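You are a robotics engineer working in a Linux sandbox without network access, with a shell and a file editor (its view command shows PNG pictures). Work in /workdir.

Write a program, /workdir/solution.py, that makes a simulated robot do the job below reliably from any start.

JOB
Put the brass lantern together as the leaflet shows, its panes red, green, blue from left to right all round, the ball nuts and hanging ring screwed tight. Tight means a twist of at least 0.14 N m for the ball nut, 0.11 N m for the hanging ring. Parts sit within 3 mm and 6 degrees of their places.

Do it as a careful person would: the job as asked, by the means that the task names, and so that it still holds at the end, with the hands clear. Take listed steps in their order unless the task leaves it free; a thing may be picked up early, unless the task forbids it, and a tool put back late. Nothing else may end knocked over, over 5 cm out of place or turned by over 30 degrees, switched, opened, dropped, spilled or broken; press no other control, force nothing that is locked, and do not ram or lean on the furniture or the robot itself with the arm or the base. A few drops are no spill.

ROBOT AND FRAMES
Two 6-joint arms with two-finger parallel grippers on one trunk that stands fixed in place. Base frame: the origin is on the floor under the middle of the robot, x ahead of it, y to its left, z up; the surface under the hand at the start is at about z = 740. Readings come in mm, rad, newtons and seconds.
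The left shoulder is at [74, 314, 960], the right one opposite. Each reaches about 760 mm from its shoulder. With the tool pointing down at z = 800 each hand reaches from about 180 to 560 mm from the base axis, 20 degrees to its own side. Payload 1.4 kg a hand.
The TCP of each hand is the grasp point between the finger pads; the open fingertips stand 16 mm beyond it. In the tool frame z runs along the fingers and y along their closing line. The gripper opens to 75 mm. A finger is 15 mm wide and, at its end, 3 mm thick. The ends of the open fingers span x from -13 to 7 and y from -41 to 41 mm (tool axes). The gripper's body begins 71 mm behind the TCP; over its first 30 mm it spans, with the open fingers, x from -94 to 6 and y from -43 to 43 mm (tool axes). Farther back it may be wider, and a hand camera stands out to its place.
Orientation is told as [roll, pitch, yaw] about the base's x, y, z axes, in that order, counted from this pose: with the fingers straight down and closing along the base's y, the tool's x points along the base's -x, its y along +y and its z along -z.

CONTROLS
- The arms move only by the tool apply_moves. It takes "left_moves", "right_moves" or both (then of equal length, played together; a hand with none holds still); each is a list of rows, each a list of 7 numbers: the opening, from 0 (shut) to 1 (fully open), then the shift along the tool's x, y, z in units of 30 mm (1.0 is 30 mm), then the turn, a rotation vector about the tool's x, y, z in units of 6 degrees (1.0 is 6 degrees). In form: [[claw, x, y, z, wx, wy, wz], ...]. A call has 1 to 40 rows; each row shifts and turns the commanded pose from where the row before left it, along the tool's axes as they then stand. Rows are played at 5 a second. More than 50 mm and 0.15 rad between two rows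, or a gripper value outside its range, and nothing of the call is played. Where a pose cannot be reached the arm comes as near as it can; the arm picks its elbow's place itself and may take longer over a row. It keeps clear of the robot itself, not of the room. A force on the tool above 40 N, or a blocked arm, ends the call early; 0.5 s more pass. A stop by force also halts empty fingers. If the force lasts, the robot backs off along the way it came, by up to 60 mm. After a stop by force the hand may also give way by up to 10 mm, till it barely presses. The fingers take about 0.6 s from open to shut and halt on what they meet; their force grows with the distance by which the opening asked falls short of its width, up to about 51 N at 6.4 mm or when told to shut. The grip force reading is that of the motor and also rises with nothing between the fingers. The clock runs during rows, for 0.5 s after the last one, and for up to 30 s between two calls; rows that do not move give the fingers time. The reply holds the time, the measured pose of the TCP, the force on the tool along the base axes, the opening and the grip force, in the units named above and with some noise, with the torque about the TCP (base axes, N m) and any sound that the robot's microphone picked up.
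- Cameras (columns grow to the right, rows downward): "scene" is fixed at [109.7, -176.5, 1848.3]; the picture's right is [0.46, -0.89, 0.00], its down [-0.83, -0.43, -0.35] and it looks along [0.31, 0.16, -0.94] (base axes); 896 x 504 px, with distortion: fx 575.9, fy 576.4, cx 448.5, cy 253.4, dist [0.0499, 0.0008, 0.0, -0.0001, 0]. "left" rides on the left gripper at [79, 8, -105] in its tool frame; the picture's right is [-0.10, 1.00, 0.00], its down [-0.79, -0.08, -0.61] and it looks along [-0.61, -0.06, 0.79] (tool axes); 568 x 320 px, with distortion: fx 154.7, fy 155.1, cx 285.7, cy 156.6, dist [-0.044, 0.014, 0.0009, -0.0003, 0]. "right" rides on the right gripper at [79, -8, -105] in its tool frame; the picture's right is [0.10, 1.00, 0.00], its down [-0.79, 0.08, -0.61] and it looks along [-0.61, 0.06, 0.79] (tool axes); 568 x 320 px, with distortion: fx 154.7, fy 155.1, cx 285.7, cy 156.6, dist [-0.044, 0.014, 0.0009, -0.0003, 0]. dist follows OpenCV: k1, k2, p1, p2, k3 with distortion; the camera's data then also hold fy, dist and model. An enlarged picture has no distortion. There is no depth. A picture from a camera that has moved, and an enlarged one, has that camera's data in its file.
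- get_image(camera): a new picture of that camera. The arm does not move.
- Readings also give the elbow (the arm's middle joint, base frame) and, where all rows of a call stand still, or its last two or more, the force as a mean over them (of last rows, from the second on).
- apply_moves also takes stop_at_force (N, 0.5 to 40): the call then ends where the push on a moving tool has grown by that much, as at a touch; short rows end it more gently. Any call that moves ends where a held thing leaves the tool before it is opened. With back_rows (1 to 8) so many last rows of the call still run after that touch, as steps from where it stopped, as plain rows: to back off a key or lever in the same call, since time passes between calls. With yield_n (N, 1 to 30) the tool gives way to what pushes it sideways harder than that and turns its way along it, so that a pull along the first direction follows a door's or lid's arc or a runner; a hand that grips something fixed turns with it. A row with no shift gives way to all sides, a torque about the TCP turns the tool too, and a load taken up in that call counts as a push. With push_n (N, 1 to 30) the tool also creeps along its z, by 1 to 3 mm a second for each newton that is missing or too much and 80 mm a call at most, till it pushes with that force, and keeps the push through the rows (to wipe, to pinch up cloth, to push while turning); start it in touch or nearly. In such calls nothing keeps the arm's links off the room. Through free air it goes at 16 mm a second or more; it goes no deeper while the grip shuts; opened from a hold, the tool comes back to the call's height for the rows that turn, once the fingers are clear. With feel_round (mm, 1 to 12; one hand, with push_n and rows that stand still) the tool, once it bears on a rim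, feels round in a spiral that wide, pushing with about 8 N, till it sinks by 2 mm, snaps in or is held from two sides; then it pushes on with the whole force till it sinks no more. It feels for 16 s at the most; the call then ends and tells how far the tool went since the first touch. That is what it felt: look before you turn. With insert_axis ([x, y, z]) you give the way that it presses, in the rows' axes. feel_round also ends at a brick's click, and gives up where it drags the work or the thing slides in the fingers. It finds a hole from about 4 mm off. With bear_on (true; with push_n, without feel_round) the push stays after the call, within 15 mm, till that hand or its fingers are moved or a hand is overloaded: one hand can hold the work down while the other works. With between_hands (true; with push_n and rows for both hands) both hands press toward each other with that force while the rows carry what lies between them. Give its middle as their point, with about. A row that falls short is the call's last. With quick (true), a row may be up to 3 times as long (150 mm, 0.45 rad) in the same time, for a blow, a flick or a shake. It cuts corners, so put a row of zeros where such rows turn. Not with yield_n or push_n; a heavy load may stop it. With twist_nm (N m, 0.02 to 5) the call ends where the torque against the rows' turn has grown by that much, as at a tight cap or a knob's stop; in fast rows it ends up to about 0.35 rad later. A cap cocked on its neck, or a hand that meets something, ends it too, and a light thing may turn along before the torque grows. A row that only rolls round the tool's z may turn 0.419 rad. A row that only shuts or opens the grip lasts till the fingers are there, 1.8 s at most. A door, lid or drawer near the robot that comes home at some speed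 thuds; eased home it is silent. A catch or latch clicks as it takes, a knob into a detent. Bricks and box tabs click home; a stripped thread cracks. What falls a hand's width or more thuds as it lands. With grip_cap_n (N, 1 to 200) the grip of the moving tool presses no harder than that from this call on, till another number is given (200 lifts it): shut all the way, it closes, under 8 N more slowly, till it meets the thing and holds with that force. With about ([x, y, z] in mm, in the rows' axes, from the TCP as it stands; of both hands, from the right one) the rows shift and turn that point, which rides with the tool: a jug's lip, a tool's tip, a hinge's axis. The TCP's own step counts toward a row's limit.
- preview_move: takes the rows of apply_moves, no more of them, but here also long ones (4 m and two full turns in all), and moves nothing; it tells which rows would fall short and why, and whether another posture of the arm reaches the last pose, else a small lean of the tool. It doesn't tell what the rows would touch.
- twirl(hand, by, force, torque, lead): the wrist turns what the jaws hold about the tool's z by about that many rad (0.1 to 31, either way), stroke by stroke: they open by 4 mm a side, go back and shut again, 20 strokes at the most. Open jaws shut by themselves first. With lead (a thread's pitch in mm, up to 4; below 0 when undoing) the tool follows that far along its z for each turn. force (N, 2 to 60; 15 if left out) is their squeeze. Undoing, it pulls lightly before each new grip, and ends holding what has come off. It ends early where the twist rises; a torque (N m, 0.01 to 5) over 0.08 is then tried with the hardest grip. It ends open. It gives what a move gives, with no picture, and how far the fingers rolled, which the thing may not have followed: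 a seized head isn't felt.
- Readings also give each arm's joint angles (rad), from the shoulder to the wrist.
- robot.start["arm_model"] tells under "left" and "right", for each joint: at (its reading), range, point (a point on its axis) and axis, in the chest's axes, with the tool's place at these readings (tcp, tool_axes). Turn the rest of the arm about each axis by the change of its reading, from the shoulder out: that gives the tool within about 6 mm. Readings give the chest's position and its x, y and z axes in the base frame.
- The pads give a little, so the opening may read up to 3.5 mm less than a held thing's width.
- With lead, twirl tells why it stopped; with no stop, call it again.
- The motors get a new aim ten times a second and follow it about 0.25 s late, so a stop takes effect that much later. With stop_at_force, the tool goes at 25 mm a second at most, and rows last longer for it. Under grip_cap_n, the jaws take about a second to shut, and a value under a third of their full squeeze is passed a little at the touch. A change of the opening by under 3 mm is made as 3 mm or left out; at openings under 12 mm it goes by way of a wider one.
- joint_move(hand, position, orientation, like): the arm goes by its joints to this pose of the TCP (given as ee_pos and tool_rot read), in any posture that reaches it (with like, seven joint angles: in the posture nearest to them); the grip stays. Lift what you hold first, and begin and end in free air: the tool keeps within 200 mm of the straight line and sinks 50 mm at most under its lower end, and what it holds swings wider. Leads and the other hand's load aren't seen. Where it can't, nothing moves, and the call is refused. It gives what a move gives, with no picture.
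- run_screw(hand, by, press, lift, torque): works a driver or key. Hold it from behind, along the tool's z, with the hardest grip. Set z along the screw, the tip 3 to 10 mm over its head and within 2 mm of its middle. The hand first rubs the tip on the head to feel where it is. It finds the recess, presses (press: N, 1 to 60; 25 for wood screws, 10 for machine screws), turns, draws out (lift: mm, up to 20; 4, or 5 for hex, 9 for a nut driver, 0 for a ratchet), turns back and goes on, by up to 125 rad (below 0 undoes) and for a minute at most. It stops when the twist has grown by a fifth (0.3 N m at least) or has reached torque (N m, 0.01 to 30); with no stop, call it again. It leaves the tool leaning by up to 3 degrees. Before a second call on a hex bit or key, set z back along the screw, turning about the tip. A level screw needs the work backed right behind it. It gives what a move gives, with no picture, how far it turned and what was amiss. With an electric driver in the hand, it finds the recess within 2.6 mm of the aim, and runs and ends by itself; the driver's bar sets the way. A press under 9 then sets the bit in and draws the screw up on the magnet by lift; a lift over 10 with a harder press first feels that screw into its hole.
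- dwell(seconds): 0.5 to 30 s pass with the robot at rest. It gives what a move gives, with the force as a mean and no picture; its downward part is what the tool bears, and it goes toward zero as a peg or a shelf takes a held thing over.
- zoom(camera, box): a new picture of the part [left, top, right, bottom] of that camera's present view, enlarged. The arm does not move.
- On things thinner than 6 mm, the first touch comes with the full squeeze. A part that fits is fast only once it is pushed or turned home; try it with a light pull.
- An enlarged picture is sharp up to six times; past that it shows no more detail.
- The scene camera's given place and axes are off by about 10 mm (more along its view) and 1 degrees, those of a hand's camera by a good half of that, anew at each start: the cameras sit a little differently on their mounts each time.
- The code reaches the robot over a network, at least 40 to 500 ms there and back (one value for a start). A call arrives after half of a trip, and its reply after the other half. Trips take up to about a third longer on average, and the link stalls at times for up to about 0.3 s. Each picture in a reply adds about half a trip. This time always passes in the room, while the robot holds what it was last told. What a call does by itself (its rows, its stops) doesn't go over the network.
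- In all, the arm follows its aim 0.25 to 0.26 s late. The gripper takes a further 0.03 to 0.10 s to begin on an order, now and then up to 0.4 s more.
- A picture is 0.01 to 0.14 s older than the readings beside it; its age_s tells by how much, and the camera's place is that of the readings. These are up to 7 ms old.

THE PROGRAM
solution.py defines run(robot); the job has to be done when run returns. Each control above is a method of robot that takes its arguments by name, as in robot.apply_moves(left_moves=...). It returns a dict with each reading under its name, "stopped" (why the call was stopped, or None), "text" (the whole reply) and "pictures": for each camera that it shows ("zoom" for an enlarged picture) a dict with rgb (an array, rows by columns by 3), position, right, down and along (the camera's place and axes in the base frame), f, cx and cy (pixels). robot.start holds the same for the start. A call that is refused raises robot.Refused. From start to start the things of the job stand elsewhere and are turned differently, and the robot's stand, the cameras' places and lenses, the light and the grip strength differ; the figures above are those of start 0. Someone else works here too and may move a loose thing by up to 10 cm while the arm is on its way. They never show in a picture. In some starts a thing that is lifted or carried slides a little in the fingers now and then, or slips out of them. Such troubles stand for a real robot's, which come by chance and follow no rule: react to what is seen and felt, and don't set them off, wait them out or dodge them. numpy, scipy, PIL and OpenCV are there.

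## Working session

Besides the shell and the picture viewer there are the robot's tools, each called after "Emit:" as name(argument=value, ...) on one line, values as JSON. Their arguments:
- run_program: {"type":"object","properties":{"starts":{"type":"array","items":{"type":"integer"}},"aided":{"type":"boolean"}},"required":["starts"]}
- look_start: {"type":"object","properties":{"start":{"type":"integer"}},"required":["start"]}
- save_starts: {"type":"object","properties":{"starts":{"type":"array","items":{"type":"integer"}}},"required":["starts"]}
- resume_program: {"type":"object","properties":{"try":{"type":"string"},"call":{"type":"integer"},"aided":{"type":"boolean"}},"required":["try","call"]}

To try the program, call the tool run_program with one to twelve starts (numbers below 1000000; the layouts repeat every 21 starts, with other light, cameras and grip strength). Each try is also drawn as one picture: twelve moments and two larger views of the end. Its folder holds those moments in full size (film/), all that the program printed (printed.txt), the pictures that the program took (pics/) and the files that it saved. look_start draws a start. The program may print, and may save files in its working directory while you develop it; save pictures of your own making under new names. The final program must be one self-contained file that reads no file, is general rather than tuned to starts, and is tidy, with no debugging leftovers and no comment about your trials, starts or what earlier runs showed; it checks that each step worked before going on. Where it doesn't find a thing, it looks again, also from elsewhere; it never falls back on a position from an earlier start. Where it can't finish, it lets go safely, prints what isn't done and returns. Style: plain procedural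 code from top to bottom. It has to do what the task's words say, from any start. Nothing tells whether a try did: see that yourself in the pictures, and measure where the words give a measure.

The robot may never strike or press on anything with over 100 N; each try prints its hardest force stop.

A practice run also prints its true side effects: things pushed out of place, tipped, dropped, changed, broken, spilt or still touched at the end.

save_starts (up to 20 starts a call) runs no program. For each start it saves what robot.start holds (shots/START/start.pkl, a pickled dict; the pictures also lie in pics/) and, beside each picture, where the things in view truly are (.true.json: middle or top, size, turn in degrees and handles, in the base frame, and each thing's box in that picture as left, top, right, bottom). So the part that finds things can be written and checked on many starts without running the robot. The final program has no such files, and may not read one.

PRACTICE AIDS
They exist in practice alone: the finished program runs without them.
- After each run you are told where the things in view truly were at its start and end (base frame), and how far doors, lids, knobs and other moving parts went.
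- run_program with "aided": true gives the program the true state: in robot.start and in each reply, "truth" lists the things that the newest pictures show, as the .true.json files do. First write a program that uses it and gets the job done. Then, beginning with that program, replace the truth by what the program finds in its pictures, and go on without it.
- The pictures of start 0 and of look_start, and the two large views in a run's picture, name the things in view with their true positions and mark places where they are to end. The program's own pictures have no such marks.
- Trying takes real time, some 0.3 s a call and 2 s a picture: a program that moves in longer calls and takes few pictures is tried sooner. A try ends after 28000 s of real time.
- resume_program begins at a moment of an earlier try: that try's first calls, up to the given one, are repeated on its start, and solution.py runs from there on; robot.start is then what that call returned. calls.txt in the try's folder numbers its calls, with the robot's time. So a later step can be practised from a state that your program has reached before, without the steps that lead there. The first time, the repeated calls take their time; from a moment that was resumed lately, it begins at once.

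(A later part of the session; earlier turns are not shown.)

```bash
cd /workdir; grep -v "^       " runs/014_start0/printed.txt | cut -c1-260 | head -150
```

```text
[78 152s r144 c26] grasp right frame True gap 24.1 sc [0.59 0.59] moved [ 0.1 -1.8  0.4  0.2 -0.2 -0.2] pitch 41
[92 175s r166 c27] failed: sight_frame right from follow_frame
[96 181s r172 c28] pulled [-250.    0.    0.] [353.9 -15.7 740. ] tilt 0.0 yaw 78.4
[103 194s r181 c29] grasp right frame True gap 24.1 sc [0.64 0.64] moved [-0.5  2.4 -0.6  0.2  0.1  0.1] pitch 46
[109 204s r190 c30] pulled [-69.   0.   0.] [312.2 -34.4 740. ] tilt 0.0 yaw 46.0
[116 218s r201 c31] grasp left frame True gap 24.1 sc [0.62 0.63] moved [-0.8 -0.4 -0.2  0.3  0.2  0.1] pitch 40
[122 236s r215 c33] pulled [-27. 144.   0.] [283.  117.2 740. ] tilt 0.0 yaw 45.8
[140 279s r246 c38] checkpoint ready
left [-0.41  0.3   0.02  0.06  0.87 -1.46] [ 1.16  0.08 -0.83] [1.09 2.6  0.79]
right [-0.22  0.25  0.58 -2.49 -2.21 -0.5 ] [-1.16 -0.08  2.15] [1.65 1.44 0.14]
[140 279s r246 c38] checkpoint 1cup
[143 284s r249 c38] located cup [ 480.6 -117.6  749.6] tilt 0.3 yaw -13.0 sc 0.61
[149 299s r259 c38] grasp right cup True gap 31.7 sc [0.59 0.61] moved [-0.5  1.6  0.1 -0.6 -0.8 -0. ] pitch 15
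[159 315s r277 c38] steer cup 136 grip change [-1.6  1.7 -2.2  3.4 -4.  -0. ] 
[162 319s r281 c39] steer cup 50 grip change [-0.8 -0.1 -0.8 -0.1  1.9  0. ] 
[177 328s r295 c40] steer cup 11 grip change [-4.6 -1.  -3.  -1.2  1.4  0. ] 
[179 332s r299 c40] enter True 138.3(-0.4 1.1 F1) 136.4(1.0 -0.5 F-1) 49.9(-0.0 0.6 F1) 10.5(1.4 -0.4 F5) 7.2(3.8 2.5 F21) -2.2(-3.7 -0.3 F4)
[179 332s r299 c40] lower True -2.2(-3.7 -0.3 F4)
[183 336s r304 c40] SEATED cup [-2.4 -0.8 -1.  -2.9  1.5 -0.3] [0.63 0.46]
[184 339s r305 c40] checkpoint 2candle
[187 344s r308 c40] located candle [ 544.1 -113.2  748.2] tilt 0.5 yaw -0.8 sc 0.59
[196 355s r316 c41] grasp right candle True gap 34.6 sc [0.55 0.59] moved [-0.5 -0.2  0.  -0.4 -0.   0. ] pitch 18
[206 369s r333 c41] steer candle 134 grip change [-0.2 -0.6 -1.2 -0.4 -0.4  0. ] 
[215 377s r344 c42] steer candle 26 grip change [-0.2 -0.2 -0.2 -0.2  0.2  0. ] 
[216 379s r345 c42] enter True 135.8(-1.3 -0.2 F1) 136.0(-0.0 1.1 F-4) 25.7(0.4 -0.1 F-0) 13.5(-0.0 -1.0 F-0)
[217 381s r347 c42] lower True 13.5(-0.0 -1.0 F-0) -0.2(0.4 -1.1 F5)
[221 385s r352 c42] SEATED candle [ 1.3 -0.1  1.7  0.1 -0.6 -0.2] [0.65 0.6 ]
[222 389s r355 c42] checkpoint 3pane
[225 397s r361 c43] located pane [539.2 367.3 746. ] tilt 1.5 yaw 89.8 sc 0.60
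[234 409s r370 c43] grasp left pane True gap 4.3 sc [0.68 0.65] moved [ 3.   2.9  1.6 -0.6  0.2 -0.4] pitch 18
[244 424s r392 c43] steer pane 116 grip change [ 1.7  0.7  1.7  0.5  0.4 -0.6] 
[245 426s r394 c43] enter True 117.8(-0.7 0.5 F-0) 116.2(0.8 -0.1 F1) 104.4(0.0 -0.1 F2)
[253 438s r411 c43] lower True 104.4(0.0 -0.1 F2) 70.1(0.8 -0.5 F1) 34.5(1.5 -0.3 F1) 5.0(0.9 0.0 F17) 2.0(1.0 2.4 F26) 4.8(0.7 -1.0 F16) 2.0(0.8 2.0 F26) 4.8(1.0 -0.8 F16) 1.1(1.5 2.2 F26)
[257 441s r415 c44] NOT SEATED pane [ 4.5 -0.6 -0.5 -0.4 -2.7 -2.7] [0.67 0.64]
[258 446s r417 c44] failed: set_in left from install
[323 531s r501 c49] GAVE UP pane
Traceback (most recent call last):
  File "solution.py", line 1059, in locate
    find_parts([part])
    ~~~~~~~~~~^^^^^^^^
  File "solution.py", line 1032, in find_parts
    raise RuntimeError('not found: ' + ', '.join(part['kind'] for part in missing))
RuntimeError: not found: pane
[325 540s r506 c49] checkpoint 4pane
[328 543s r509 c49] located pane [458.  370.1 744.2] tilt 1.9 yaw 90.7 sc 0.57
[334 553s r516 c50] grasp left pane True gap 4.3 sc [0.56 0.58] moved [ 0.7  3.6  1.6 -1.  -0.7 -0.2] pitch 17
[348 574s r544 c51] steer pane 116 grip change [-0.6  0.9  1.8  0.8  0.2 -1.6] 
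[349 576s r546 c51] enter True 117.9(-0.7 -2.1 F0) 115.0(0.6 0.6 F0) 104.0(-0.0 -0.0 F0)
[352 582s r554 c51] lower True 104.0(-0.0 -0.0 F0) 68.9(-0.2 0.8 F1) 33.1(-0.5 0.4 F0) -1.0(-0.4 -0.2 F4)
[356 585s r558 c52] SEATED pane [ 0.8 -0.3 -0.8 -0.4 -0.3 -1.4] [0.63 0.68]
[357 589s r560 c52] checkpoint 5pane
[360 594s r564 c52] located pane [457.4 283.1 745.9] tilt 2.0 yaw 91.6 sc 0.57
[366 603s r571 c52] grasp left pane True gap 4.3 sc [0.68 0.63] moved [-3.4  0.7 -0.8 -1.1  1.2 -1.1] pitch 16
[379 619s r595 c53] steer pane 116 grip change [-2.1 -1.3 -5.7 -0.2  2.8 -1.2] 
[380 621s r597 c53] enter True 118.6(0.7 0.7 F2) 116.2(-0.8 -0.3 F1) 103.6(0.3 -1.0 F2)
[383 628s r606 c53] lower True 103.6(0.3 -1.0 F2) 69.3(-0.0 -1.1 F3) 33.9(0.5 -0.6 F1) -0.1(0.9 -1.6 F5)
[387 630s r610 c53] SEATED pane [ 1.6  0.1 -0.7  0.3 -0.1 -0.2] [0.64 0.7 ]
[388 635s r613 c53] checkpoint 6pane
[391 639s r617 c54] located pane [542.4 201.1 745.6] tilt 0.4 yaw 91.4 sc 0.61
[400 652s r628 c54] grasp left pane True gap 4.3 sc [0.7  0.66] moved [-2.1  4.2  1.5 -0.3 -0.2 -0.9] pitch 22
[410 669s r650 c55] steer pane 116 grip change [-2.5 -0.6 -0.5 -0.   0.5  0.6] 
[411 671s r652 c55] enter True 117.6(-0.0 -0.7 F1) 116.3(-0.6 0.6 F0) 104.0(-0.6 0.6 F-2)
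[414 678s r660 c55] lower True 104.0(-0.6 0.6 F-2) 69.4(-0.2 0.4 F0) 34.2(-0.6 0.5 F0) 0.0(-0.7 0.1 F8)
[418 681s r664 c56] SEATED pane [-1.3 -0.1 -0.1  0.2  0.5 -2. ] [0.58 0.67]
[419 685s r667 c56] checkpoint 7pane
[422 690s r671 c56] located pane [454.7 198.1 746.5] tilt 3.7 yaw 91.6 sc 0.54
[429 703s r680 c56] grasp left pane True gap 4.3 sc [0.45 0.56] moved [-3.9 -1.6 -2.3 -1.4  2.1 -2.8] pitch 5
[439 717s r698 c57] steer pane 116 grip change [ 1.6 -0.4  3.9 -0.1  0.2 -1.1] 
[440 719s r700 c57] enter True 118.9(0.7 0.7 F-1) 115.7(0.4 -0.4 F0) 104.5(0.4 -0.3 F1)
[443 726s r708 c57] lower True 104.5(0.4 -0.3 F1) 68.9(0.4 -0.2 F-0) 34.3(0.5 -0.3 F-0) 1.0(0.9 -0.3 F8)
[447 728s r712 c58] SEATED pane [-0.2  0.2 -0.2 -0.2  0.3 -0.1] [0.63 0.67]
[448 732s r714 c58] checkpoint 8pane
[451 737s r718 c58] located pane [539.6 280.6 744.7] tilt 1.3 yaw 90.3 sc 0.56
[460 748s r726 c58] grasp left pane True gap 4.3 sc [0.62 0.48] moved [ 3.2  4.9 -1.3  2.1 -1.5  0.3] pitch 15
[476 766s r754 c60] steer pane 116 grip change [-7.1 -1.1 -3.6 -0.1  4.9 -1.8] 
[477 768s r756 c60] enter True 117.7(3.1 -1.2 F1) 116.4(-0.5 1.2 F-2) 104.2(0.5 -0.2 F0)
[480 775s r766 c60] lower True 104.2(0.5 -0.2 F0) 69.8(0.5 0.0 F1) 34.5(0.1 -0.4 F1) 0.7(0.1 -0.3 F4)
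[484 777s r770 c60] SEATED pane [-1.8 -1.7 -0.1 -0.7  1.7 -2.1] [0.66 0.67]
[485 782s r773 c60] checkpoint 9crown
[488 788s r778 c61] located crown [ 502.  -385.1  755.7] tilt 0.2 yaw 30.2 sc 0.69
[497 798s r787 c61] grasp right crown True gap 28.1 sc [0.68 0.7 ] moved [ 0.4  0.8 -0.5 -0.  -0.2  0.1] pitch 1
[507 814s r806 c62] steer crown 21 grip change [ 1.2  0.4 -2.2  0.7  0.5  0.2] 
[508 817s r809 c62] enter True 23.1(-0.2 0.6 F-1) 19.4(1.0 0.1 F-1) 9.7(0.6 -0.1 F-1)
[509 818s r810 c62] lower True 9.7(0.6 -0.1 F-1) -0.3(0.8 -0.2 F3)
[513 821s r814 c62] SEATED crown [-0.1 -0.3 -0.5  0.1 -0.2  0.1] [0.66 0.68]
[514 824s r817 c62] checkpoint 10nut
[517 833s r825 c62] located nut [365.5 483.  747.2] tilt 55.4 yaw 110.7 sc 0.38
[524 847s r838 c65] grasp left nut True gap 24.1 sc [0.31 0.28] moved [-5.2  2.7  0.4 -2.1 11.   0. ] pitch 38
[531 861s r852 c65] put down True [298.1 480.  741. ] tilt 0.0 yaw 90.0
[538 870s r861 c66] located nut [288.2 530.6 756.1] tilt 111.3 yaw 168.8 sc 0.66
[547 882s r871 c67] grasp left nut True gap 21.1 sc [0.67 0.69] moved [-0.  -0.9 -2.8 -0.2 -0.1  0. ] pitch 37
[553 898s r886 c67] put down True [298.1 473.4 745.9] tilt 27.0 yaw 90.0
[556 901s r889 c67] located nut [298.8 473.9 740.4] tilt 2.7 yaw -10.1 sc 0.61
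[563 910s r896 c67] grasp left nut True gap 20.8 sc [0.61 0.63] moved [ 0.1 -1.1  1.6 -0.4  0.1 -0. ] pitch 2
[576 924s r916 c68] steer nut 13 grip change [-0.3  0.4 -1.  -0.  -0.3  0. ] 
[577 927s r919 c68] enter True 16.2(-0.4 -0.6 F1) 11.4(-0.2 -0.7 F-3) 5.4(0.9 -0.9 F12)
[577 927s r919 c68] lower True 5.4(0.9 -0.9 F12)
   ! apply_moves stopped in row 8 (left hand): the torque grew by the amount asked; the commanded pose is now the measured one []
[635 1035s r1065 c70] tighten 0.40 4.5/2.69/-0.01 4.1/3.73/0.06 3.5/3.73/0.00 2.9/3.73/0.02 2.3/3.73/0.02 1.6/3.73/0.02 1.0/3.72/-0.03 0.4/3.73/-0.05 -0.2/3.73/0.05 -0.8/3.73/0.01 -1.4/1.73/-0.17! -0.5/0.04/0.09 -0.5/0.04/0.13 -0.5/0.03/0.18 -0.5/0.03/0.25 -0.
[635 1035s r1065 c70] screw True 
[639 1038s r1068 c70] SEATED nut [ 0.1  0.3  0.   1.   0.4 -0.1] [0.62 0.61]
[640 1042s r1071 c70] checkpoint 11nut
[643 1047s r1075 c71] located nut [451.2 440.8 747.8] tilt 1.8 yaw 7.3 sc 0.63
[650 1056s r1081 c71] grasp left nut True gap 20.8 sc [0.61 0.66] moved [-0.9 -1.8  1.5  0.  -0.2 -0. ] pitch 2
[660 1072s r1102 c72] steer nut 13 grip change [ 0.   0.4 -0.2  0.5  0.2  0. ] 
[661 1074s r1105 c72] enter True 13.2(-1.1 -0.4 F-0) 12.7(-0.6 0.1 F-1) 5.6(-0.4 -0.5 F14)
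[661 1074s r1105 c72] lower True 5.6(-0.4 -0.5 F14)
   ! apply_moves stopped in row 3 (left hand): the torque grew by the amount asked; the commanded pose is now the measured one []
[725 1187s r1256 c74] tighten 0.37 4.5/2.79/0.04 3.9/3.83/0.00 3.3/3.83/0.03 2.7/3.83/-0.02 2.1/3.83/-0.02 1.5/3.84/-0.04 0.9/3.83/0.00 0.3/3.83/0.01 -0.4/3.84/-0.04 -1.0/3.83/0.00 -1.5/6.82/-0.14! -0.5/0.06/0.03 -0.5/0.06/0.16 -0.5/0.05/0.07 -0.5/0.05/0.07 -0
[725 1187s r1256 c74] screw True 
[729 1190s r1259 c75] SEATED nut [ 0.1  0.2 -0.1  1.5 -0.1  0. ] [0.68 0.61]
[730 1194s r1261 c75] checkpoint 12nut
[733 1200s r1267 c76] located nut [540.1 472.4 751.5] tilt 18.5 yaw 11.4 sc 0.38
[736 1204s r1270 c76] grasp left nut False gap 39.3 sc [0.38 0.29] moved [ -1.   -1.7   9.6  -0.2 -15.3   0.7] pitch 19
[739 1206s r1273 c76] located nut [533.8 464.4 761.3] tilt 97.8 yaw -110.2 sc 0.49
[746 1218s r1281 c77] grasp left nut True gap 20.5 sc [0.64 0.66] moved [  0.9  -1.8  -0.8 -12.5 -10.1  -0. ] pitch 22
[752 1228s r1292 c77] put down True [290.9 467.5 753.4] tilt 97.0 yaw -120.0
[755 1231s r1295 c77] located nut [289.5 465.5 751. ] tilt 88.0 yaw -21.9 sc 0.62
[764 1242s r1304 c78] grasp left nut True gap 20.8 sc [0.62 0.66] moved [-0.1  0.5 -1.9 -0.1  0.3  0. ] pitch 31
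[770 1257s r1319 c78] put down True [298.1 477.7 742.7] tilt 9.0 yaw 90.0
[773 1262s r1324 c78] located nut [297.6 476.5 741.9] tilt 1.7 yaw 1.3 sc 0.63
[779 1271s r1331 c78] grasp left nut True gap 20.5 sc [0.61 0.65] moved [ 0.6  1.  -0.3  0.2 -0.3  0. ] pitch 2
[789 1286s r1351 c80] steer nut 13 grip change [-0.4  0.6 -1.3  0.9  1.  -0. ] 
[790 1289s r1355 c80] enter True 14.9(-0.6 -0.1 F0) 11.8(-0.6 0.3 F0) 4.9(-1.1 -0.2 F10)
[790 1289s r1355 c80] lower True 4.9(-1.1 -0.2 F10)
   ! apply_moves stopped in row 7 (left hand): the torque grew by the amount asked; the commanded pose is now the measured one []
[847 1402s r1519 c83] tighten 0.28 4.5/2.74/-0.03 3.7/3.73/0.05 3.1/3.73/0.00 2.5/3.73/0.03 1.9/3.73/0.01 1.3/3.74/-0.03 0.7/3.73/0.04 0.1/3.73/-0.07 -0.5/3.73/0.01 -1.2/3.73/-0.02 -1.5/1.77/-0.20! -0.5/0.04/0.18 -0.5/0.04/0.25 -0.5/0.03/0.28
[847 1402s r1519 c83] screw True 
[851 1405s r1523 c83] SEATED nut [-0.1 -0.4 -0.2 -0.9 -0.6  0.1] [0.66 0.65]
[852 1409s r1526 c83] checkpoint 13dome
[855 1415s r1530 c84] located dome [ 500.9 -221.5  746.6] tilt 0.4 yaw 0.7 sc 0.60
[862 1425s r1540 c84] grasp right dome True gap 20.8 sc [0.59 0.62] moved [ 0.8 -0.1  1.1  0.1 -0.5 -0.4] pitch 29
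[872 1443s r1565 c85] steer dome 42 grip change [ 0.  -0.4 -0.2  0.2  0.6 -0. ] 
[881 1448s r1577 c87] steer dome 13 grip change [-0.1  0.1 -0.2  0.1  0.3  0.1] 
[882 1451s r1581 c87] enter True 42.8(-0.5 1.5 F0) 41.6(0.4 0.9 F-2) 14.0(0.1 -1.1 F-5) 2.3(-0.1 -1.7 F2)
[888 1457s r1592 c87] lower False 2.3(-0.1 -1.7 F2) 0.8(0.9 -3.6 F9) 2.8(0.0 -2.5 F-3) 1.3(0.8 -3.8 F8) 2.7(0.6 -3.0 F-3) 1.4(1.2 -3.3 F5) 3.2(0.1 -3.1 F-3)
[891 1458s r1596 c87] steer dome 13 grip change [-1.7  1.3  0.   0.8  1.3  0.6] 
[892 1461s r1599 c87] enter True 3.2(0.1 -3.1 F-3) 12.1(-0.4 -0.4 F-3) 1.2(0.1 -0.5 F3)
[892 1461s r1599 c87] lower True 1.2(0.1 -0.5 F3)
[896 1464s r1604 c88] SEATED dome [ 0.8 -1.2  1.   0.1  0.   0.1] [0.67 0.62]
[897 1470s r1608 c88] checkpoint 14ring
[900 1477s r1614 c88] located ring [522.3 536.2 752.7] tilt 90.9 yaw 64.8 sc 0.62
[906 1486s r1620 c88] grasp left ring True gap 34.0 sc [0.6  0.62] moved [-1.9 -1.5  1.7 -0.2 -0.2  1.3] pitch 18
[914 1499s r1635 c88] put down True [275.8 467.1 753.4] tilt 97.0 yaw 120.0
[917 1502s r1638 c88] located ring [274.9 471.  758.5] tilt 112.9 yaw 113.3 sc 0.51
[926 1516s r1649 c89] grasp left ring False gap 56.4 sc [0.61 0.57] moved [ 0.7 -8.3  0.5 -9.2 -4.  13.2] pitch 24
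[926 1516s r1649 c89] failed: stand_up left from install
[929 1520s r1651 c89] located ring [265.6 484.3 751.5] tilt 103.8 yaw 100.9 sc 0.58
[932 1524s r1654 c89] failed: glide left from grasp
   ! apply_moves None ['left hand out of reach, approached as far as the arm can: row 8 (row 8: joint 4 at its end (1 is at the shoulder); short by 4.0 mm and 0.0 rad)']
```

```bash
cd /workdir; cut -c1-230 runs/014_start2/printed.txt | head -120
```

```text
[60 142s r130 c23] grasp right frame True gap 24.2 sc [0.59 0.59] moved [ 0.2 -1.4  0.   0.3 -0.1 -0.2] pitch 40
[74 170s r154 c25] failed: sight_frame right from follow_frame
[78 176s r161 c26] pulled [-242.    0.    0.] [ 359.  -106.7  740. ] tilt 0.0 yaw 66.5
[88 197s r175 c27] grasp right frame True gap 24.0 sc [0.67 0.66] moved [0.3 2.5 0.9 0.6 0.2 0.5] pitch 18
[94 211s r187 c28] pulled [-74.   0.   0.] [ 338.8 -100.9  740. ] tilt 0.0 yaw 71.9
[103 230s r200 c28] grasp left frame True gap 24.0 sc [0.65 0.65] moved [ 0.4  0.7 -1.4  0.3 -0.2  0.1] pitch 40
[109 249s r215 c30] pulled [-54. 211.   0.] [320.1 115.9 740. ] tilt 0.0 yaw 44.2
[118 268s r227 c30] grasp right frame True gap 24.0 sc [0.65 0.65] moved [-4.7 -1.3  0.3  0.3 -0.1 -0.4] pitch 58
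[124 282s r237 c31] pulled [-35.  -6.   0.] [311.5 102.6 740. ] tilt 0.0 yaw 36.4
[134 301s r250 c32] grasp left frame True gap 24.2 sc [0.67 0.66] moved [ 2.7 -2.6 -0.8 -0.   0.  -0.5] pitch 29
[140 313s r259 c33] pulled [-26.   7.   0.] [302.6 114.4 740. ] tilt 0.0 yaw 47.7
[158 362s r296 c38] checkpoint ready
left [-0.91  0.77 -0.04  4.34 -1.39 -0.54] [ 9.56  1.82 -4.75] [ 3.26 -3.27  2.77]
right [ 0.58  0.21  0.28 -2.76 -0.78 -0.48] [-9.56 -1.82  2.07] [ 2.5  -4.54  7.58]
[158 362s r296 c38] checkpoint 1cup
[161 367s r299 c38] located cup [ 453.5 -212.6  748.3] tilt 1.3 yaw -2.3 sc 0.60
[169 382s r310 c38] grasp right cup True gap 31.5 sc [0.61 0.62] moved [-1.3  0.8  1.3  0.2  0.   0. ] pitch 16
[170 384s r311 c38] failed: lift right from pick_for
[173 387s r314 c38] located cup [ 451.  -211.7  748.2] tilt 1.4 yaw 3.4 sc 0.61
[179 400s r325 c38] grasp right cup True gap 32.2 sc [0.61 0.63] moved [ 0.4 -1.3  1.6  0.3 -0.2  0. ] pitch 16
[189 417s r346 c39] steer cup 136 grip change [-4.2 -0.8 -3.5 -0.9  4.  -0. ] 
       185 [-4.2 -0.6 -5.3 -1.1  4.3  0. ] [0.68 0.7  0.55 0.5 ] frame [-0.8  0.4  1.1  0.3 -0.   0.1]
       188 [-1.3  0.3  0.5 -0.1  0.4  0. ] [0.68 0.7  0.55 0.54] frame [-0.3  0.6  1.1  0.2  0.   0.1]
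[195 424s r355 c40] steer cup 50 grip change [-0.3 -1.2 -0.1 -1.7  0.1 -0. ] 
       191 [-0.2  0.4  2.8 -0.7 -0.2  0.1] [0.65 0.68 0.52 0.49] frame [-0.2 -0.   0.5  0.2  0.1  0. ]
       194 [-0.8  0.3 -1.  -1.1  0.   0.1] [0.66 0.67 0.52 0.53] frame [ 0.7 -0.7  0.8  0.3  0.  -0.1]
[210 437s r376 c41] steer cup 11 grip change [ 0.3 -0.2  0.9 -2.6  0.5 -0. ] FAILED
       197 [ 1.2 -0.4  1.4 -2.5 -0.3  0.1] [0.62 0.64 0.35 0.55] frame [-0.  -0.4  0.4  0.2  0.1 -0.1]
       200 [-0.2  2.5  0.9 -0.9  0.8  0.2] [0.62 0.64 0.35 0.58] frame [ 0.7 -0.8  0.9  0.3  0.2 -0.1]
       203 [0.7 4.6 0.8 0.9 0.3 0.4] [0.62 0.64 0.   0.6 ] frame [ 1.3 -1.4  0.4  0.1  0.  -0.2]
       206 [ 1.7  4.6  1.   0.6 -0.7  0.6] [0.62 0.65 0.36 0.59] frame [ 1.7 -1.5  0.5  0.1 -0.1 -0.4]
       209 [ 2.2  5.2  1.2  0.7 -0.9  0.8] [0.62 0.65 0.37 0.59] frame [ 2.2 -2.1  0.3 -0.  -0.1 -0.4]
[210 437s r376 c41] failed: set_in right from install
[210 437s r376 c41] GAVE UP cup
Traceback (most recent call last):
  File "solution.py", line 1724, in install
    DEV['n'] += 1; checkpoint('%d%s' % (DEV['n'], part['kind'])); _install(part, seat)
                                                                  ~~~~~~~~^^^^^^^^^^^^
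  File "solution.py", line 1498, in install
    raise RuntimeError('the %s could not be set in' % part['kind'])
RuntimeError: the cup could not be set in
[215 456s r398 c42] checkpoint 2candle
[218 460s r402 c42] located candle [ 541.3 -211.3  748.8] tilt 0.9 yaw 2.1 sc 0.59
[225 473s r411 c42] grasp right candle True gap 35.0 sc [0.57 0.59] moved [-0.6  1.2  0.6  0.5  0.3 -0. ] pitch 23
[232 486s r426 c43] steer candle 134 grip change [-0.1  0.2 -0.1 -0.4  0.4 -0. ] 
       231 [ 0.4 -1.4 -0.3 -1.1  0.7 -0.1] [0.68 0.68 0.55 0.65] frame [-0.7  0.9  0.6  0.3  0.   0.1]
[241 496s r441 c44] steer candle 26 grip change [-0.2 -0.8  0.1 -0.6  0.2  0. ] 
       234 [-0.6 -0.9  1.2 -1.4  0.7 -0.1] [0.66 0.64 0.5  0.58] frame [-0.4  0.1  0.7  0.3  0.1  0. ]
       237 [-1.5  0.  -2.2 -0.5  0.1  0. ] [0.67 0.64 0.52 0.58] frame [ 0.7 -0.3  1.3  0.3  0.1 -0.1]
       240 [ 0.3  0.7 -0.2  0.1 -0.  -0.1] [0.67 0.63 0.49 0.58] frame [ 0.6 -0.2  1.   0.3  0.1 -0. ]
[242 499s r443 c44] enter True 135.7(-0.6 1.0 F-1) 136.5(-1.3 0.3 F1) 49.0(-0.8 0.3 F0) 134.3(0.1 -0.5 F0) 133.7(0.4 -1.4 F0) 25.8(0.3 0.7 F-1) 15.7(0.6 0.9 F1)
[243 501s r446 c44] lower True 15.7(0.6 0.9 F1) -3.0(1.8 -0.1 F1)
[247 505s r451 c44] NOT SEATED candle [ 2.2  0.4 -2.2 -0.8 -0.3 -0. ] [0.67 0.6 ]
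[248 509s r454 c44] failed: set_in right from install
[313 623s r554 c51] GAVE UP candle
Traceback (most recent call last):
  File "solution.py", line 1059, in locate
    find_parts([part])
    ~~~~~~~~~~^^^^^^^^
  File "solution.py", line 1032, in find_parts
    raise RuntimeError('not found: ' + ', '.join(part['kind'] for part in missing))
RuntimeError: not found: candle
[315 631s r559 c51] checkpoint 3pane
[318 635s r563 c51] located pane [541.4 252.1 742.2] tilt 3.6 yaw 87.0 sc 0.64
[325 646s r570 c51] grasp left pane True gap 4.2 sc [0.43 0.53] moved [ 5.   0.9  1.9 -1.1  0.9  1.9] pitch 10
[345 672s r611 c52] steer pane 116 grip change [ 7.5  4.9 -1.5  2.2  2.3 -5.4] FAILED
       332 [ 9.6 -1.8 12.7  1.2 -3.1 -0.9] [0.66 0.63 0.57 0.73] frame [-1.1 -0.8 -3.   0.2  0.2 -0. ]
       335 [-18.4   0.1  -2.5   0.2   4.4   0.9] [0.66 0.62 0.58 0.31] frame [-8.3  0.3 -2.9  0.2  1.5 -0.1]
       338 [-17.5   1.8  -8.6   0.1   2.8  -2.1] [0.65 0.62 0.62 0.31] frame [-5.4 -1.7 -2.1 -0.   0.9 -0.2]
       341 [ 20.7  -1.2 -10.9  -0.1  -1.9  -2.5] [0.67 0.62 0.54 0.31] frame [ 4.3 -3.4 -1.5 -0.4 -0.9 -0.3]
       344 [13.  -0.3 -1.3  0.1  1.3 -2.6] [0.66 0.62 0.52 0.34] frame [ 0.  -0.8 -0.4 -0.2  0.   0.1]
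[345 672s r611 c52] failed: set_in left from install
[345 672s r611 c52] GAVE UP pane
Traceback (most recent call last):
  File "solution.py", line 1724, in install
    DEV['n'] += 1; checkpoint('%d%s' % (DEV['n'], part['kind'])); _install(part, seat)
                                                                  ~~~~~~~~^^^^^^^^^^^^
  File "solution.py", line 1498, in install
    raise RuntimeError('the %s could not be set in' % part['kind'])
RuntimeError: the pane could not be set in
[350 688s r624 c53] checkpoint 4pane
[353 692s r628 c53] located pane [453.2 262.3 739.9] tilt 3.1 yaw 89.5 sc 0.56
[359 702s r636 c53] grasp left pane True gap 4.2 sc [0.59 0.55] moved [ 3.3  7.4  2.2  1.3 -0.9  0.3] pitch 5
[369 718s r657 c54] steer pane 116 grip change [ 1.1 -0.9  5.9  0.   2.3 -0.1] 
       365 [ 1.  -1.2  9.  -0.2  2.2  0. ] [0.68 0.68 0.62 0.7 ] frame [-0.9 -1.2 -0.7  0.1  0.2 -0.2]
       368 [-0.4 -0.1  0.5 -0.1  0.5 -0.3] [0.67 0.69 0.65 0.69] frame [-0.2 -1.  -0.7  0.2  0.1 -0.2]
[370 721s r660 c54] enter True 121.7(-0.0 0.3 F11) 118.6(-1.5 -0.5 F0) 116.5(-0.4 -0.1 F2) 104.2(-1.0 -0.3 F1)
[379 736s r678 c54] lower False 104.2(-1.0 -0.3 F1) 69.3(-1.0 -0.1 F1) 33.6(-0.3 -0.1 F-1) 1.8(-0.4 -0.1 F8) 1.1(-0.1 -0.5 F17) 2.1(-0.6 -0.2 F5) 1.4(-0.4 -0.1 F13) 2.5(-0.3 -0.5 F1) 1.8(-0.3 -0.2 F12) 2.8(-0.4 -0.3 F0)
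[385 743s r688 c54] steer pane 116 grip change [-0.2  0.2  0.   0.1 -0.1 -0. ] 
       381 [-0.5 -0.8 -1.4 -0.1 -0.  -0.6] [0.67 0.68 0.63 0.69] frame [-0.4 -0.5 -0.7  0.2  0.2 -0.1]
       384 [-0.5 -0.5 -0.7 -0.  -0.  -0.1] [0.67 0.68 0.65 0.69] frame [ 0.2  0.2 -0.6  0.2  0.1  0.1]
[386 746s r690 c54] enter True 2.8(-0.4 -0.3 F0) 115.3(-0.5 -0.5 F-3) 105.2(-0.1 0.0 F0)
[395 760s r708 c54] lower False 105.2(-0.1 0.0 F0) 71.2(-1.2 -0.3 F0) 36.3(0.2 -0.5 F0) 2.2(-0.3 -0.8 F7) 1.2(-1.0 -0.9 F13) 2.4(-0.9 -0.7 F-0) 1.4(-1.0 -1.1 F12) 2.9(-0.8 -0.7 F-2) 1.6(-0.7 -1.0 F12) 2.7(-0.7 -0.7 F-2)
[398 765s r715 c55] steer pane 116 grip change [-0.1  0.   0.1 -0.   0.1 -0. ] 
       397 [ 0.1 -0.1  0.7 -0.2  0.1 -0. ] [0.68 0.68 0.63 0.68] frame [-0.5 -0.5 -0.7  0.3  0.2 -0.1]
[399 768s r718 c55] enter True 2.7(-0.7 -0.7 F-2) 116.7(0.1 -0.1 F-3) 103.3(0.3 -0.2 F1)
[408 782s r736 c55] lower True 103.3(0.3 -0.2 F1) 67.9(0.2 -0.4 F1) 33.8(0.5 -0.5 F1) 2.1(0.8 -0.9 F10) 1.1(0.4 -0.9 F16) 2.1(-0.0 -1.3 F6) 1.3(0.5 -1.0 F16) 2.1(0.9 -1.1 F5) 1.4(-0.1 -1.1 F13) 2.3(0.4 -0.8 F2)
[412 785s r740 c55] NOT SEATED pane [-4.1  0.9 -0.1  0.9 -0.7 -1.3] [0.68 0.66]
[413 791s r743 c55] failed: set_in left from install
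[478 896s r836 c60] GAVE UP pane
Traceback (most recent call last):
  File "solution.py", line 1059, in locate
    find_parts([part])
    ~~~~~~~~~~^^^^^^^^
  File "solution.py", line 1032, in find_parts
    raise RuntimeError('not found: ' + ', '.join(part['kind'] for part in missing))
RuntimeError: not found: pane
[478 896s r836 c60] end
                                                                                                                                                                                                                                      
Traceback (most recent call last):
  File "solution.py", line 1756, in run
    assemble()
    ~~~~~~~~^^
  File "solution.py", line 1613, in assemble
    fit_panes()
    ~~~~~~~~~^^
```

```bash
cd /workdir; ls; ls dev dev/src; wc -l dev/src/*; cat dev/src/10_geometry.py dev/src/20_models.py
```

```text
__pycache__
dev
pics
runs
shots
solution.py
start0
dev:
__pycache__
base0.py
dog.py
e1.py
e10.py
e2.py
e3.py
e4.py
e5.py
e6.py
e7.py
e8.py
e9.py
ed.py
eng0.py
fit2.pkl
k0.py
lib.py
log.py
mk.sh
mock.py
sfit.py
shift_to_edges.txt
src
t1.py
t10.py
t11.py
t12.py
t13.py
t14.py
t15.py
t16.py
t17.py
t18.py
t19.py
t2.py
t20.py
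t21.py
t22.py
t23.py
t3.py
t4.py
t5.py
t6.py
t7.py
t8.py
t9.py
tools.py
v1.py

dev/src:
10_geometry.py
20_models.py
30_arm.py
40_plan.py
50_vision.py
60_find.py
70_grip.py
80_build.py
90_main.py
   92 dev/src/10_geometry.py
  142 dev/src/20_models.py
  152 dev/src/30_arm.py
  129 dev/src/40_plan.py
  271 dev/src/50_vision.py
  277 dev/src/60_find.py
  274 dev/src/70_grip.py
  155 dev/src/80_build.py
  124 dev/src/90_main.py
 1616 total
"""Puts the brass lantern together.

The hand cameras fit models of the parts to their pictures. Views of the frame first calibrate both
arms. The frame is then pulled within reach and each part is picked, measured in the fingers,
steered over its place, set in and checked. Lengths are in mm, angles in rad, poses are 4 x 4 matrices.
"""
import cv2
import numpy as np
from numpy.linalg import inv, norm
from scipy.optimize import least_squares
from scipy.spatial.transform import Rotation

X, Y, Z = np.eye(3)
PI = np.pi
DEG = PI / 180
SIDE = {'left': 1, 'right': -1}
TABLE = 740.0
BOARD = 8.0

job = {}
arms = {}


# ---------------------------------------------------------------- geometry

def at(position):
    """Pose(s) that only shift."""
    position = np.asarray(position, float)
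    pose = np.tile(np.eye(4), position.shape[:-1] + (1, 1))
    pose[..., :3, 3] = position
    return pose


def shift(x=0.0, y=0.0, z=0.0):
    return at(np.stack(np.broadcast_arrays(x, y, z), -1))


def spin(axis, angle=1.0):
    """Pose(s) that only turn, by the rotation vector axis * angle."""
    vector = np.asarray(angle, float)[..., None] * axis
    size = norm(vector, axis=-1)[..., None, None] + 1e-12
    cross = np.cross(np.eye(3), vector[..., None, :]) / size
    pose = at(np.zeros_like(vector))
    pose[..., :3, :3] += np.sin(size) * cross + (1 - np.cos(size)) * cross @ cross
    return pose


def twist(six):
    """Pose(s) from a shift and a rotation vector."""
    return at(six[..., :3]) @ spin(six[..., 3:])


def untwist(pose):
    turn = Rotation.from_matrix(pose[..., :3, :3].reshape(-1, 3, 3)).as_rotvec()
    return np.concatenate([pose[..., :3, 3], turn.reshape(pose.shape[:-2] + (3,))], -1)


def apply(pose, points):
    """Points (n x 3) as placed by each of the poses."""
    return np.asarray(points, float) @ np.swapaxes(pose[..., :3, :3], -1, -2) + pose[..., None, :3, 3]


def unit(vector):
    return vector / (norm(vector, axis=-1, keepdims=True) + 1e-12)


def combos(*choices):
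    """Every combination of the choices, as one flat array for each."""
    return [axis.ravel() for axis in np.meshgrid(*choices, indexing='ij')]


def around(count):
    return np.arange(count) * 2 * PI / count


def between(start, end, shares):
    """Poses on the straight way from start to end."""
    step = untwist(inv(start) @ end)
    return start[..., None, :, :] @ twist(step[..., None, :] * np.asarray(shares)[:, None])


def tilt_of(pose):
    return np.arccos(np.clip(pose[..., 2, 2], -1, 1))


def heading_of(vector):
    return np.arctan2(vector[..., 1], vector[..., 0])


DOWN = spin(Y, PI)


# ---------------------------------------------------------------- models of the parts and the gripper

def solid(points, faces):
    """A closed surface: its triangles, and its edges with the normals of the two faces at each."""
    points = np.asarray(points, float)
    _, first, same = np.unique(points.round(4) + 0.0, axis=0, return_index=True, return_inverse=True)
    faces = first[same.ravel()][faces]
    normals = np.cross(points[faces[:, 1]] - points[faces[:, 0]], points[faces[:, 2]] - points[faces[:, 0]])
    real = norm(normals, axis=1) > 1e-9
    faces, normals = faces[real], unit(normals[real])
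    owner, edges = {}, []
    for index, face in enumerate(faces):
        for a, b in zip(face, np.roll(face, -1)):
            other = owner.get((b, a))
            if other is not None and normals[index] @ normals[other] < 0.99999:
                edges.append((a, b, index, other))
            owner[a, b] = index
    edges = np.array(edges)
    pairs = normals[edges[:, 2:]]
    return {'faces': points[faces], 'edges': points[edges[:, :2]], 'normals': pairs,
            'sharp': (pairs[:, 0] * pairs[:, 1]).sum(1) < np.cos(0.56)}


def bands(rings, count):
    """Triangles that join rings of points."""
    ring, index = combos(np.arange(rings - 1), np.arange(count))
    a, b = ring * count + index, ring * count + (index + 1) % count
    return np.vstack([np.c_[a, b, b + count], np.c_[a, b + count, a + count]])


def lathe(profile, sides):
    """Turns a profile of (radius, height) points about z."""
    points = [(r * np.cos(a), r * np.sin(a), z) for r, z in profile for a in around(sides)]
    return solid(points, bands(len(profile), sides))


def loft(rings, cap=((0, 1, 2), (0, 2, 3))):
    """Joins rings of points from the bottom up, and closes both ends with the cap's triangles."""
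    count, cap = len(rings[0]), np.array(cap)
    faces = [bands(len(rings), count), cap[:, ::-1], cap + count * (len(rings) - 1)]
    return solid(np.concatenate(rings), np.vstack(faces))


def rectangle(x0, x1, y0, y1, z):
    return [(x0, y0, z), (x1, y0, z), (x1, y1, z), (x0, y1, z)]


def moved(model, pose):
    return {'faces': apply(pose, model['faces']), 'edges': apply(pose, model['edges']),
            'normals': model['normals'] @ pose[:3, :3].T, 'sharp': model['sharp']}


def joined(*models):
    return {key: np.concatenate([model[key] for model in models]) for key in models[0]}


def block(x, y, low, high, place=np.eye(4), radius=0.0):
    """An obstacle: a box of half widths x and y whose upright edges are rounded."""
    return np.r_[inv(place @ shift(z=(low + high) / 2)).ravel(), x, y, (high - low) / 2, radius]


def drum(radius, low, high, place=np.eye(4)):
    return block(radius, radius, low, high, place, radius)


FLOOR, POST_TOP, STUD_TOP, STUD_CIRCLE, SLOT = 28.0, 140.0, 157.0, 63.5, 55.0
CORNERS = spin(Z, around(6))
SIDES = spin(Z, around(6) + PI / 6)
STUDS = CORNERS[::2] @ shift(STUD_CIRCLE)
LOOP = shift(z=32.7) @ spin(X, PI / 2)
THREADED = [(0, 8), (3, 8), (3, 0), (10.9, 0), (10.9, 13)]
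STUD = lathe([(0, POST_TOP), (3, POST_TOP), (3, STUD_TOP - 1), (2, STUD_TOP), (0, STUD_TOP)], 12)
HOLE = lathe([(0, 7.9), (3.8, 7.9), (3.8, 8.05), (0, 8.05)], 6)
MARKS = {kind: joined(*[moved(mark, pose) for pose in STUDS]) for kind, mark in (('frame', STUD), ('crown', HOLE))}


def frame_model():
    base = lathe([(0, 0), (80, 0), (80, 3), (70.3, 12.7), (70.3, 20.5), (76, 27.5), (76, FLOOR), (0, FLOOR)], 6)
    seat = lathe([(23.5, FLOOR), (26, FLOOR), (26, 34), (23.5, 34), (23.5, FLOOR)], 24)
    jaw = apply(SIDES[0], [(61.1, -21.15, 0), (58, -21.15, 0), (58, -26.8, 0),
                           (52, -26.8, 0), (52, -21.15, 0), (49, -21.15, 0)])
    section = np.vstack([[70.55, 0, 0], jaw, [56.6, 0, 0], jaw[::-1] * (1, -1, 1)])
    half = np.array([(0, 1, 3), (1, 2, 3), (0, 3, 4), (0, 4, 7), (4, 5, 6), (4, 6, 7)])
    post = loft([section + FLOOR * Z, section + POST_TOP * Z], np.vstack([half, (14 - half[:, ::-1]) % 14]))
    return joined(base, seat, *[moved(post, pose) for pose in CORNERS], MARKS['frame'])


def pane_model():
    rims = [(26, 0, 2.5), (22.3, 3.7, 2.5), (22.3, 3.7, 1.5), (0, 55, 1.5)]
    rims = [(w, edge, -y) for w, edge, y in rims[::-1]] + rims
    rings = [[(-w, y, edge), (-w, y, 110 - edge), (w, y, 110 - edge), (w, y, edge)] for w, edge, y in rims]
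    return solid(np.concatenate(rings), bands(len(rings), 4))


def dome_model():
    roof = lathe([(0, 0), (42, 0), (42, 8), (50.5, 8), (43, 41), (12.9, 69), (0, 69)], 6)
    return joined(roof, lathe([(0, 69), (11, 69), (11, 86), (3, 86), (3, 95), (0, 95)], 12))


def ring_model():
    tube = [(16.3 + 2.8 * np.cos(a), 2.8 * np.sin(a)) for a in np.r_[around(12), 0]]
    return joined(lathe(THREADED + [(7, 13), (7, 16.7), (0, 16.7)], 20), moved(lathe(tube, 12), LOOP))


MODELS = {
    'frame': frame_model(),
    'cup': lathe([(0, 0), (22.5, 0), (22.5, 24), (19.7, 24), (19.7, 3), (0, 3)], 24),
    'candle': lathe([(0, 0), (17.9, 0), (17.9, 61.5), (16, 63.5), (0, 63.5)], 24),
    'pane': pane_model(),
    'crown': joined(lathe([(44.1, 0), (77, 0), (77, 8), (44.1, 8), (44.1, 0)], 6), MARKS['crown']),
    'dome': dome_model(),
    'nut': lathe(THREADED + [(7.7, 14.6), (5.7, 16.3), (7.1, 19.1), (7.5, 21.7), (6.9, 24.5), (5.2, 26.8), (2.7, 28.3), (0, 29)], 20),
    'ring': ring_model(),
}
ROUND = ('cup', 'candle', 'nut')
GLASS = loft([rectangle(-22.3, 22.3, -1, 1, z) for z in (22, 50, 78, 106.3)])
HEIGHT = {kind: model['faces'][..., 2].max() for kind, model in MODELS.items()}
SIZE = {kind: norm(model['faces'] - Z * HEIGHT[kind] / 2, axis=2).max() for kind, model in MODELS.items()}
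BLOCKS = {
    'frame': [drum(80, 0, FLOOR)] + [drum(3.5, POST_TOP, STUD_TOP, pose) for pose in STUDS]
    + [block(6.1, 6.5, FLOOR, POST_TOP, pose @ shift(SLOT, y)) for pose in SIDES for y in (-27.6, 27.6)],
    'cup': [drum(23, 0, 24)],
    'candle': [drum(18, 0, 64), drum(2, 64, 72)],
    'pane': [block(26, 2.5, 0, 110)],
    'crown': [block(14.3, 36, 0, 8, pose @ shift(52.4)) for pose in SIDES],
    'dome': [drum(50, 0, 45), drum(36, 45, 57), drum(23, 57, 68), drum(11, 68, 95)],
    'nut': [drum(11, 0, 14), drum(8, 14, 29.5)],
    'ring': [drum(11, 0, 15), drum(19.5, -3, 3, LOOP)],
}

# A finger from its root to its tip: z, its extent toward -x, and its thickness.
FINGER = np.array([(-66, -98, 24), (-53, -98, 24), (-45, -71, 21), (-37, -55, 18), (-28, -46, 15), (-20, -38, 12),
                   (-12, -31, 9), (-5, -25, 6.5), (2, -18, 5), (9, -12, 4), (16, -6, 3)], float)
FINGER_BLIND = loft([rectangle(x - 1.5, 9.5, -0.5, thick + 1.5, z + 1.5) for z, x, thick in FINGER[[0, 1, 3, 7, 10]]])
BODY_BLIND = loft([rectangle(-95, 10, -45, 45, z) for z in (-200, -66)])
FINGER_POINTS = np.array([(x, y, z) for z, reach, thick in FINGER
                          for x in np.linspace(reach, 7.5, int(3 - reach / 14)) for y in (0, thick)])
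BODY_BALLS = np.array([(x, y, -81, 13) for x in (-78, -53, -28, -3) for y in (-32, -11, 11, 32)]
                      + [(-44, 0, -110, 34), (-44, 0, -140, 34), (-44, 0, -166, 40), (85, 0, -118, 21)]
                      + [(x, 0, -121, 9) for x in (5, 25, 45, 65)], float)
```

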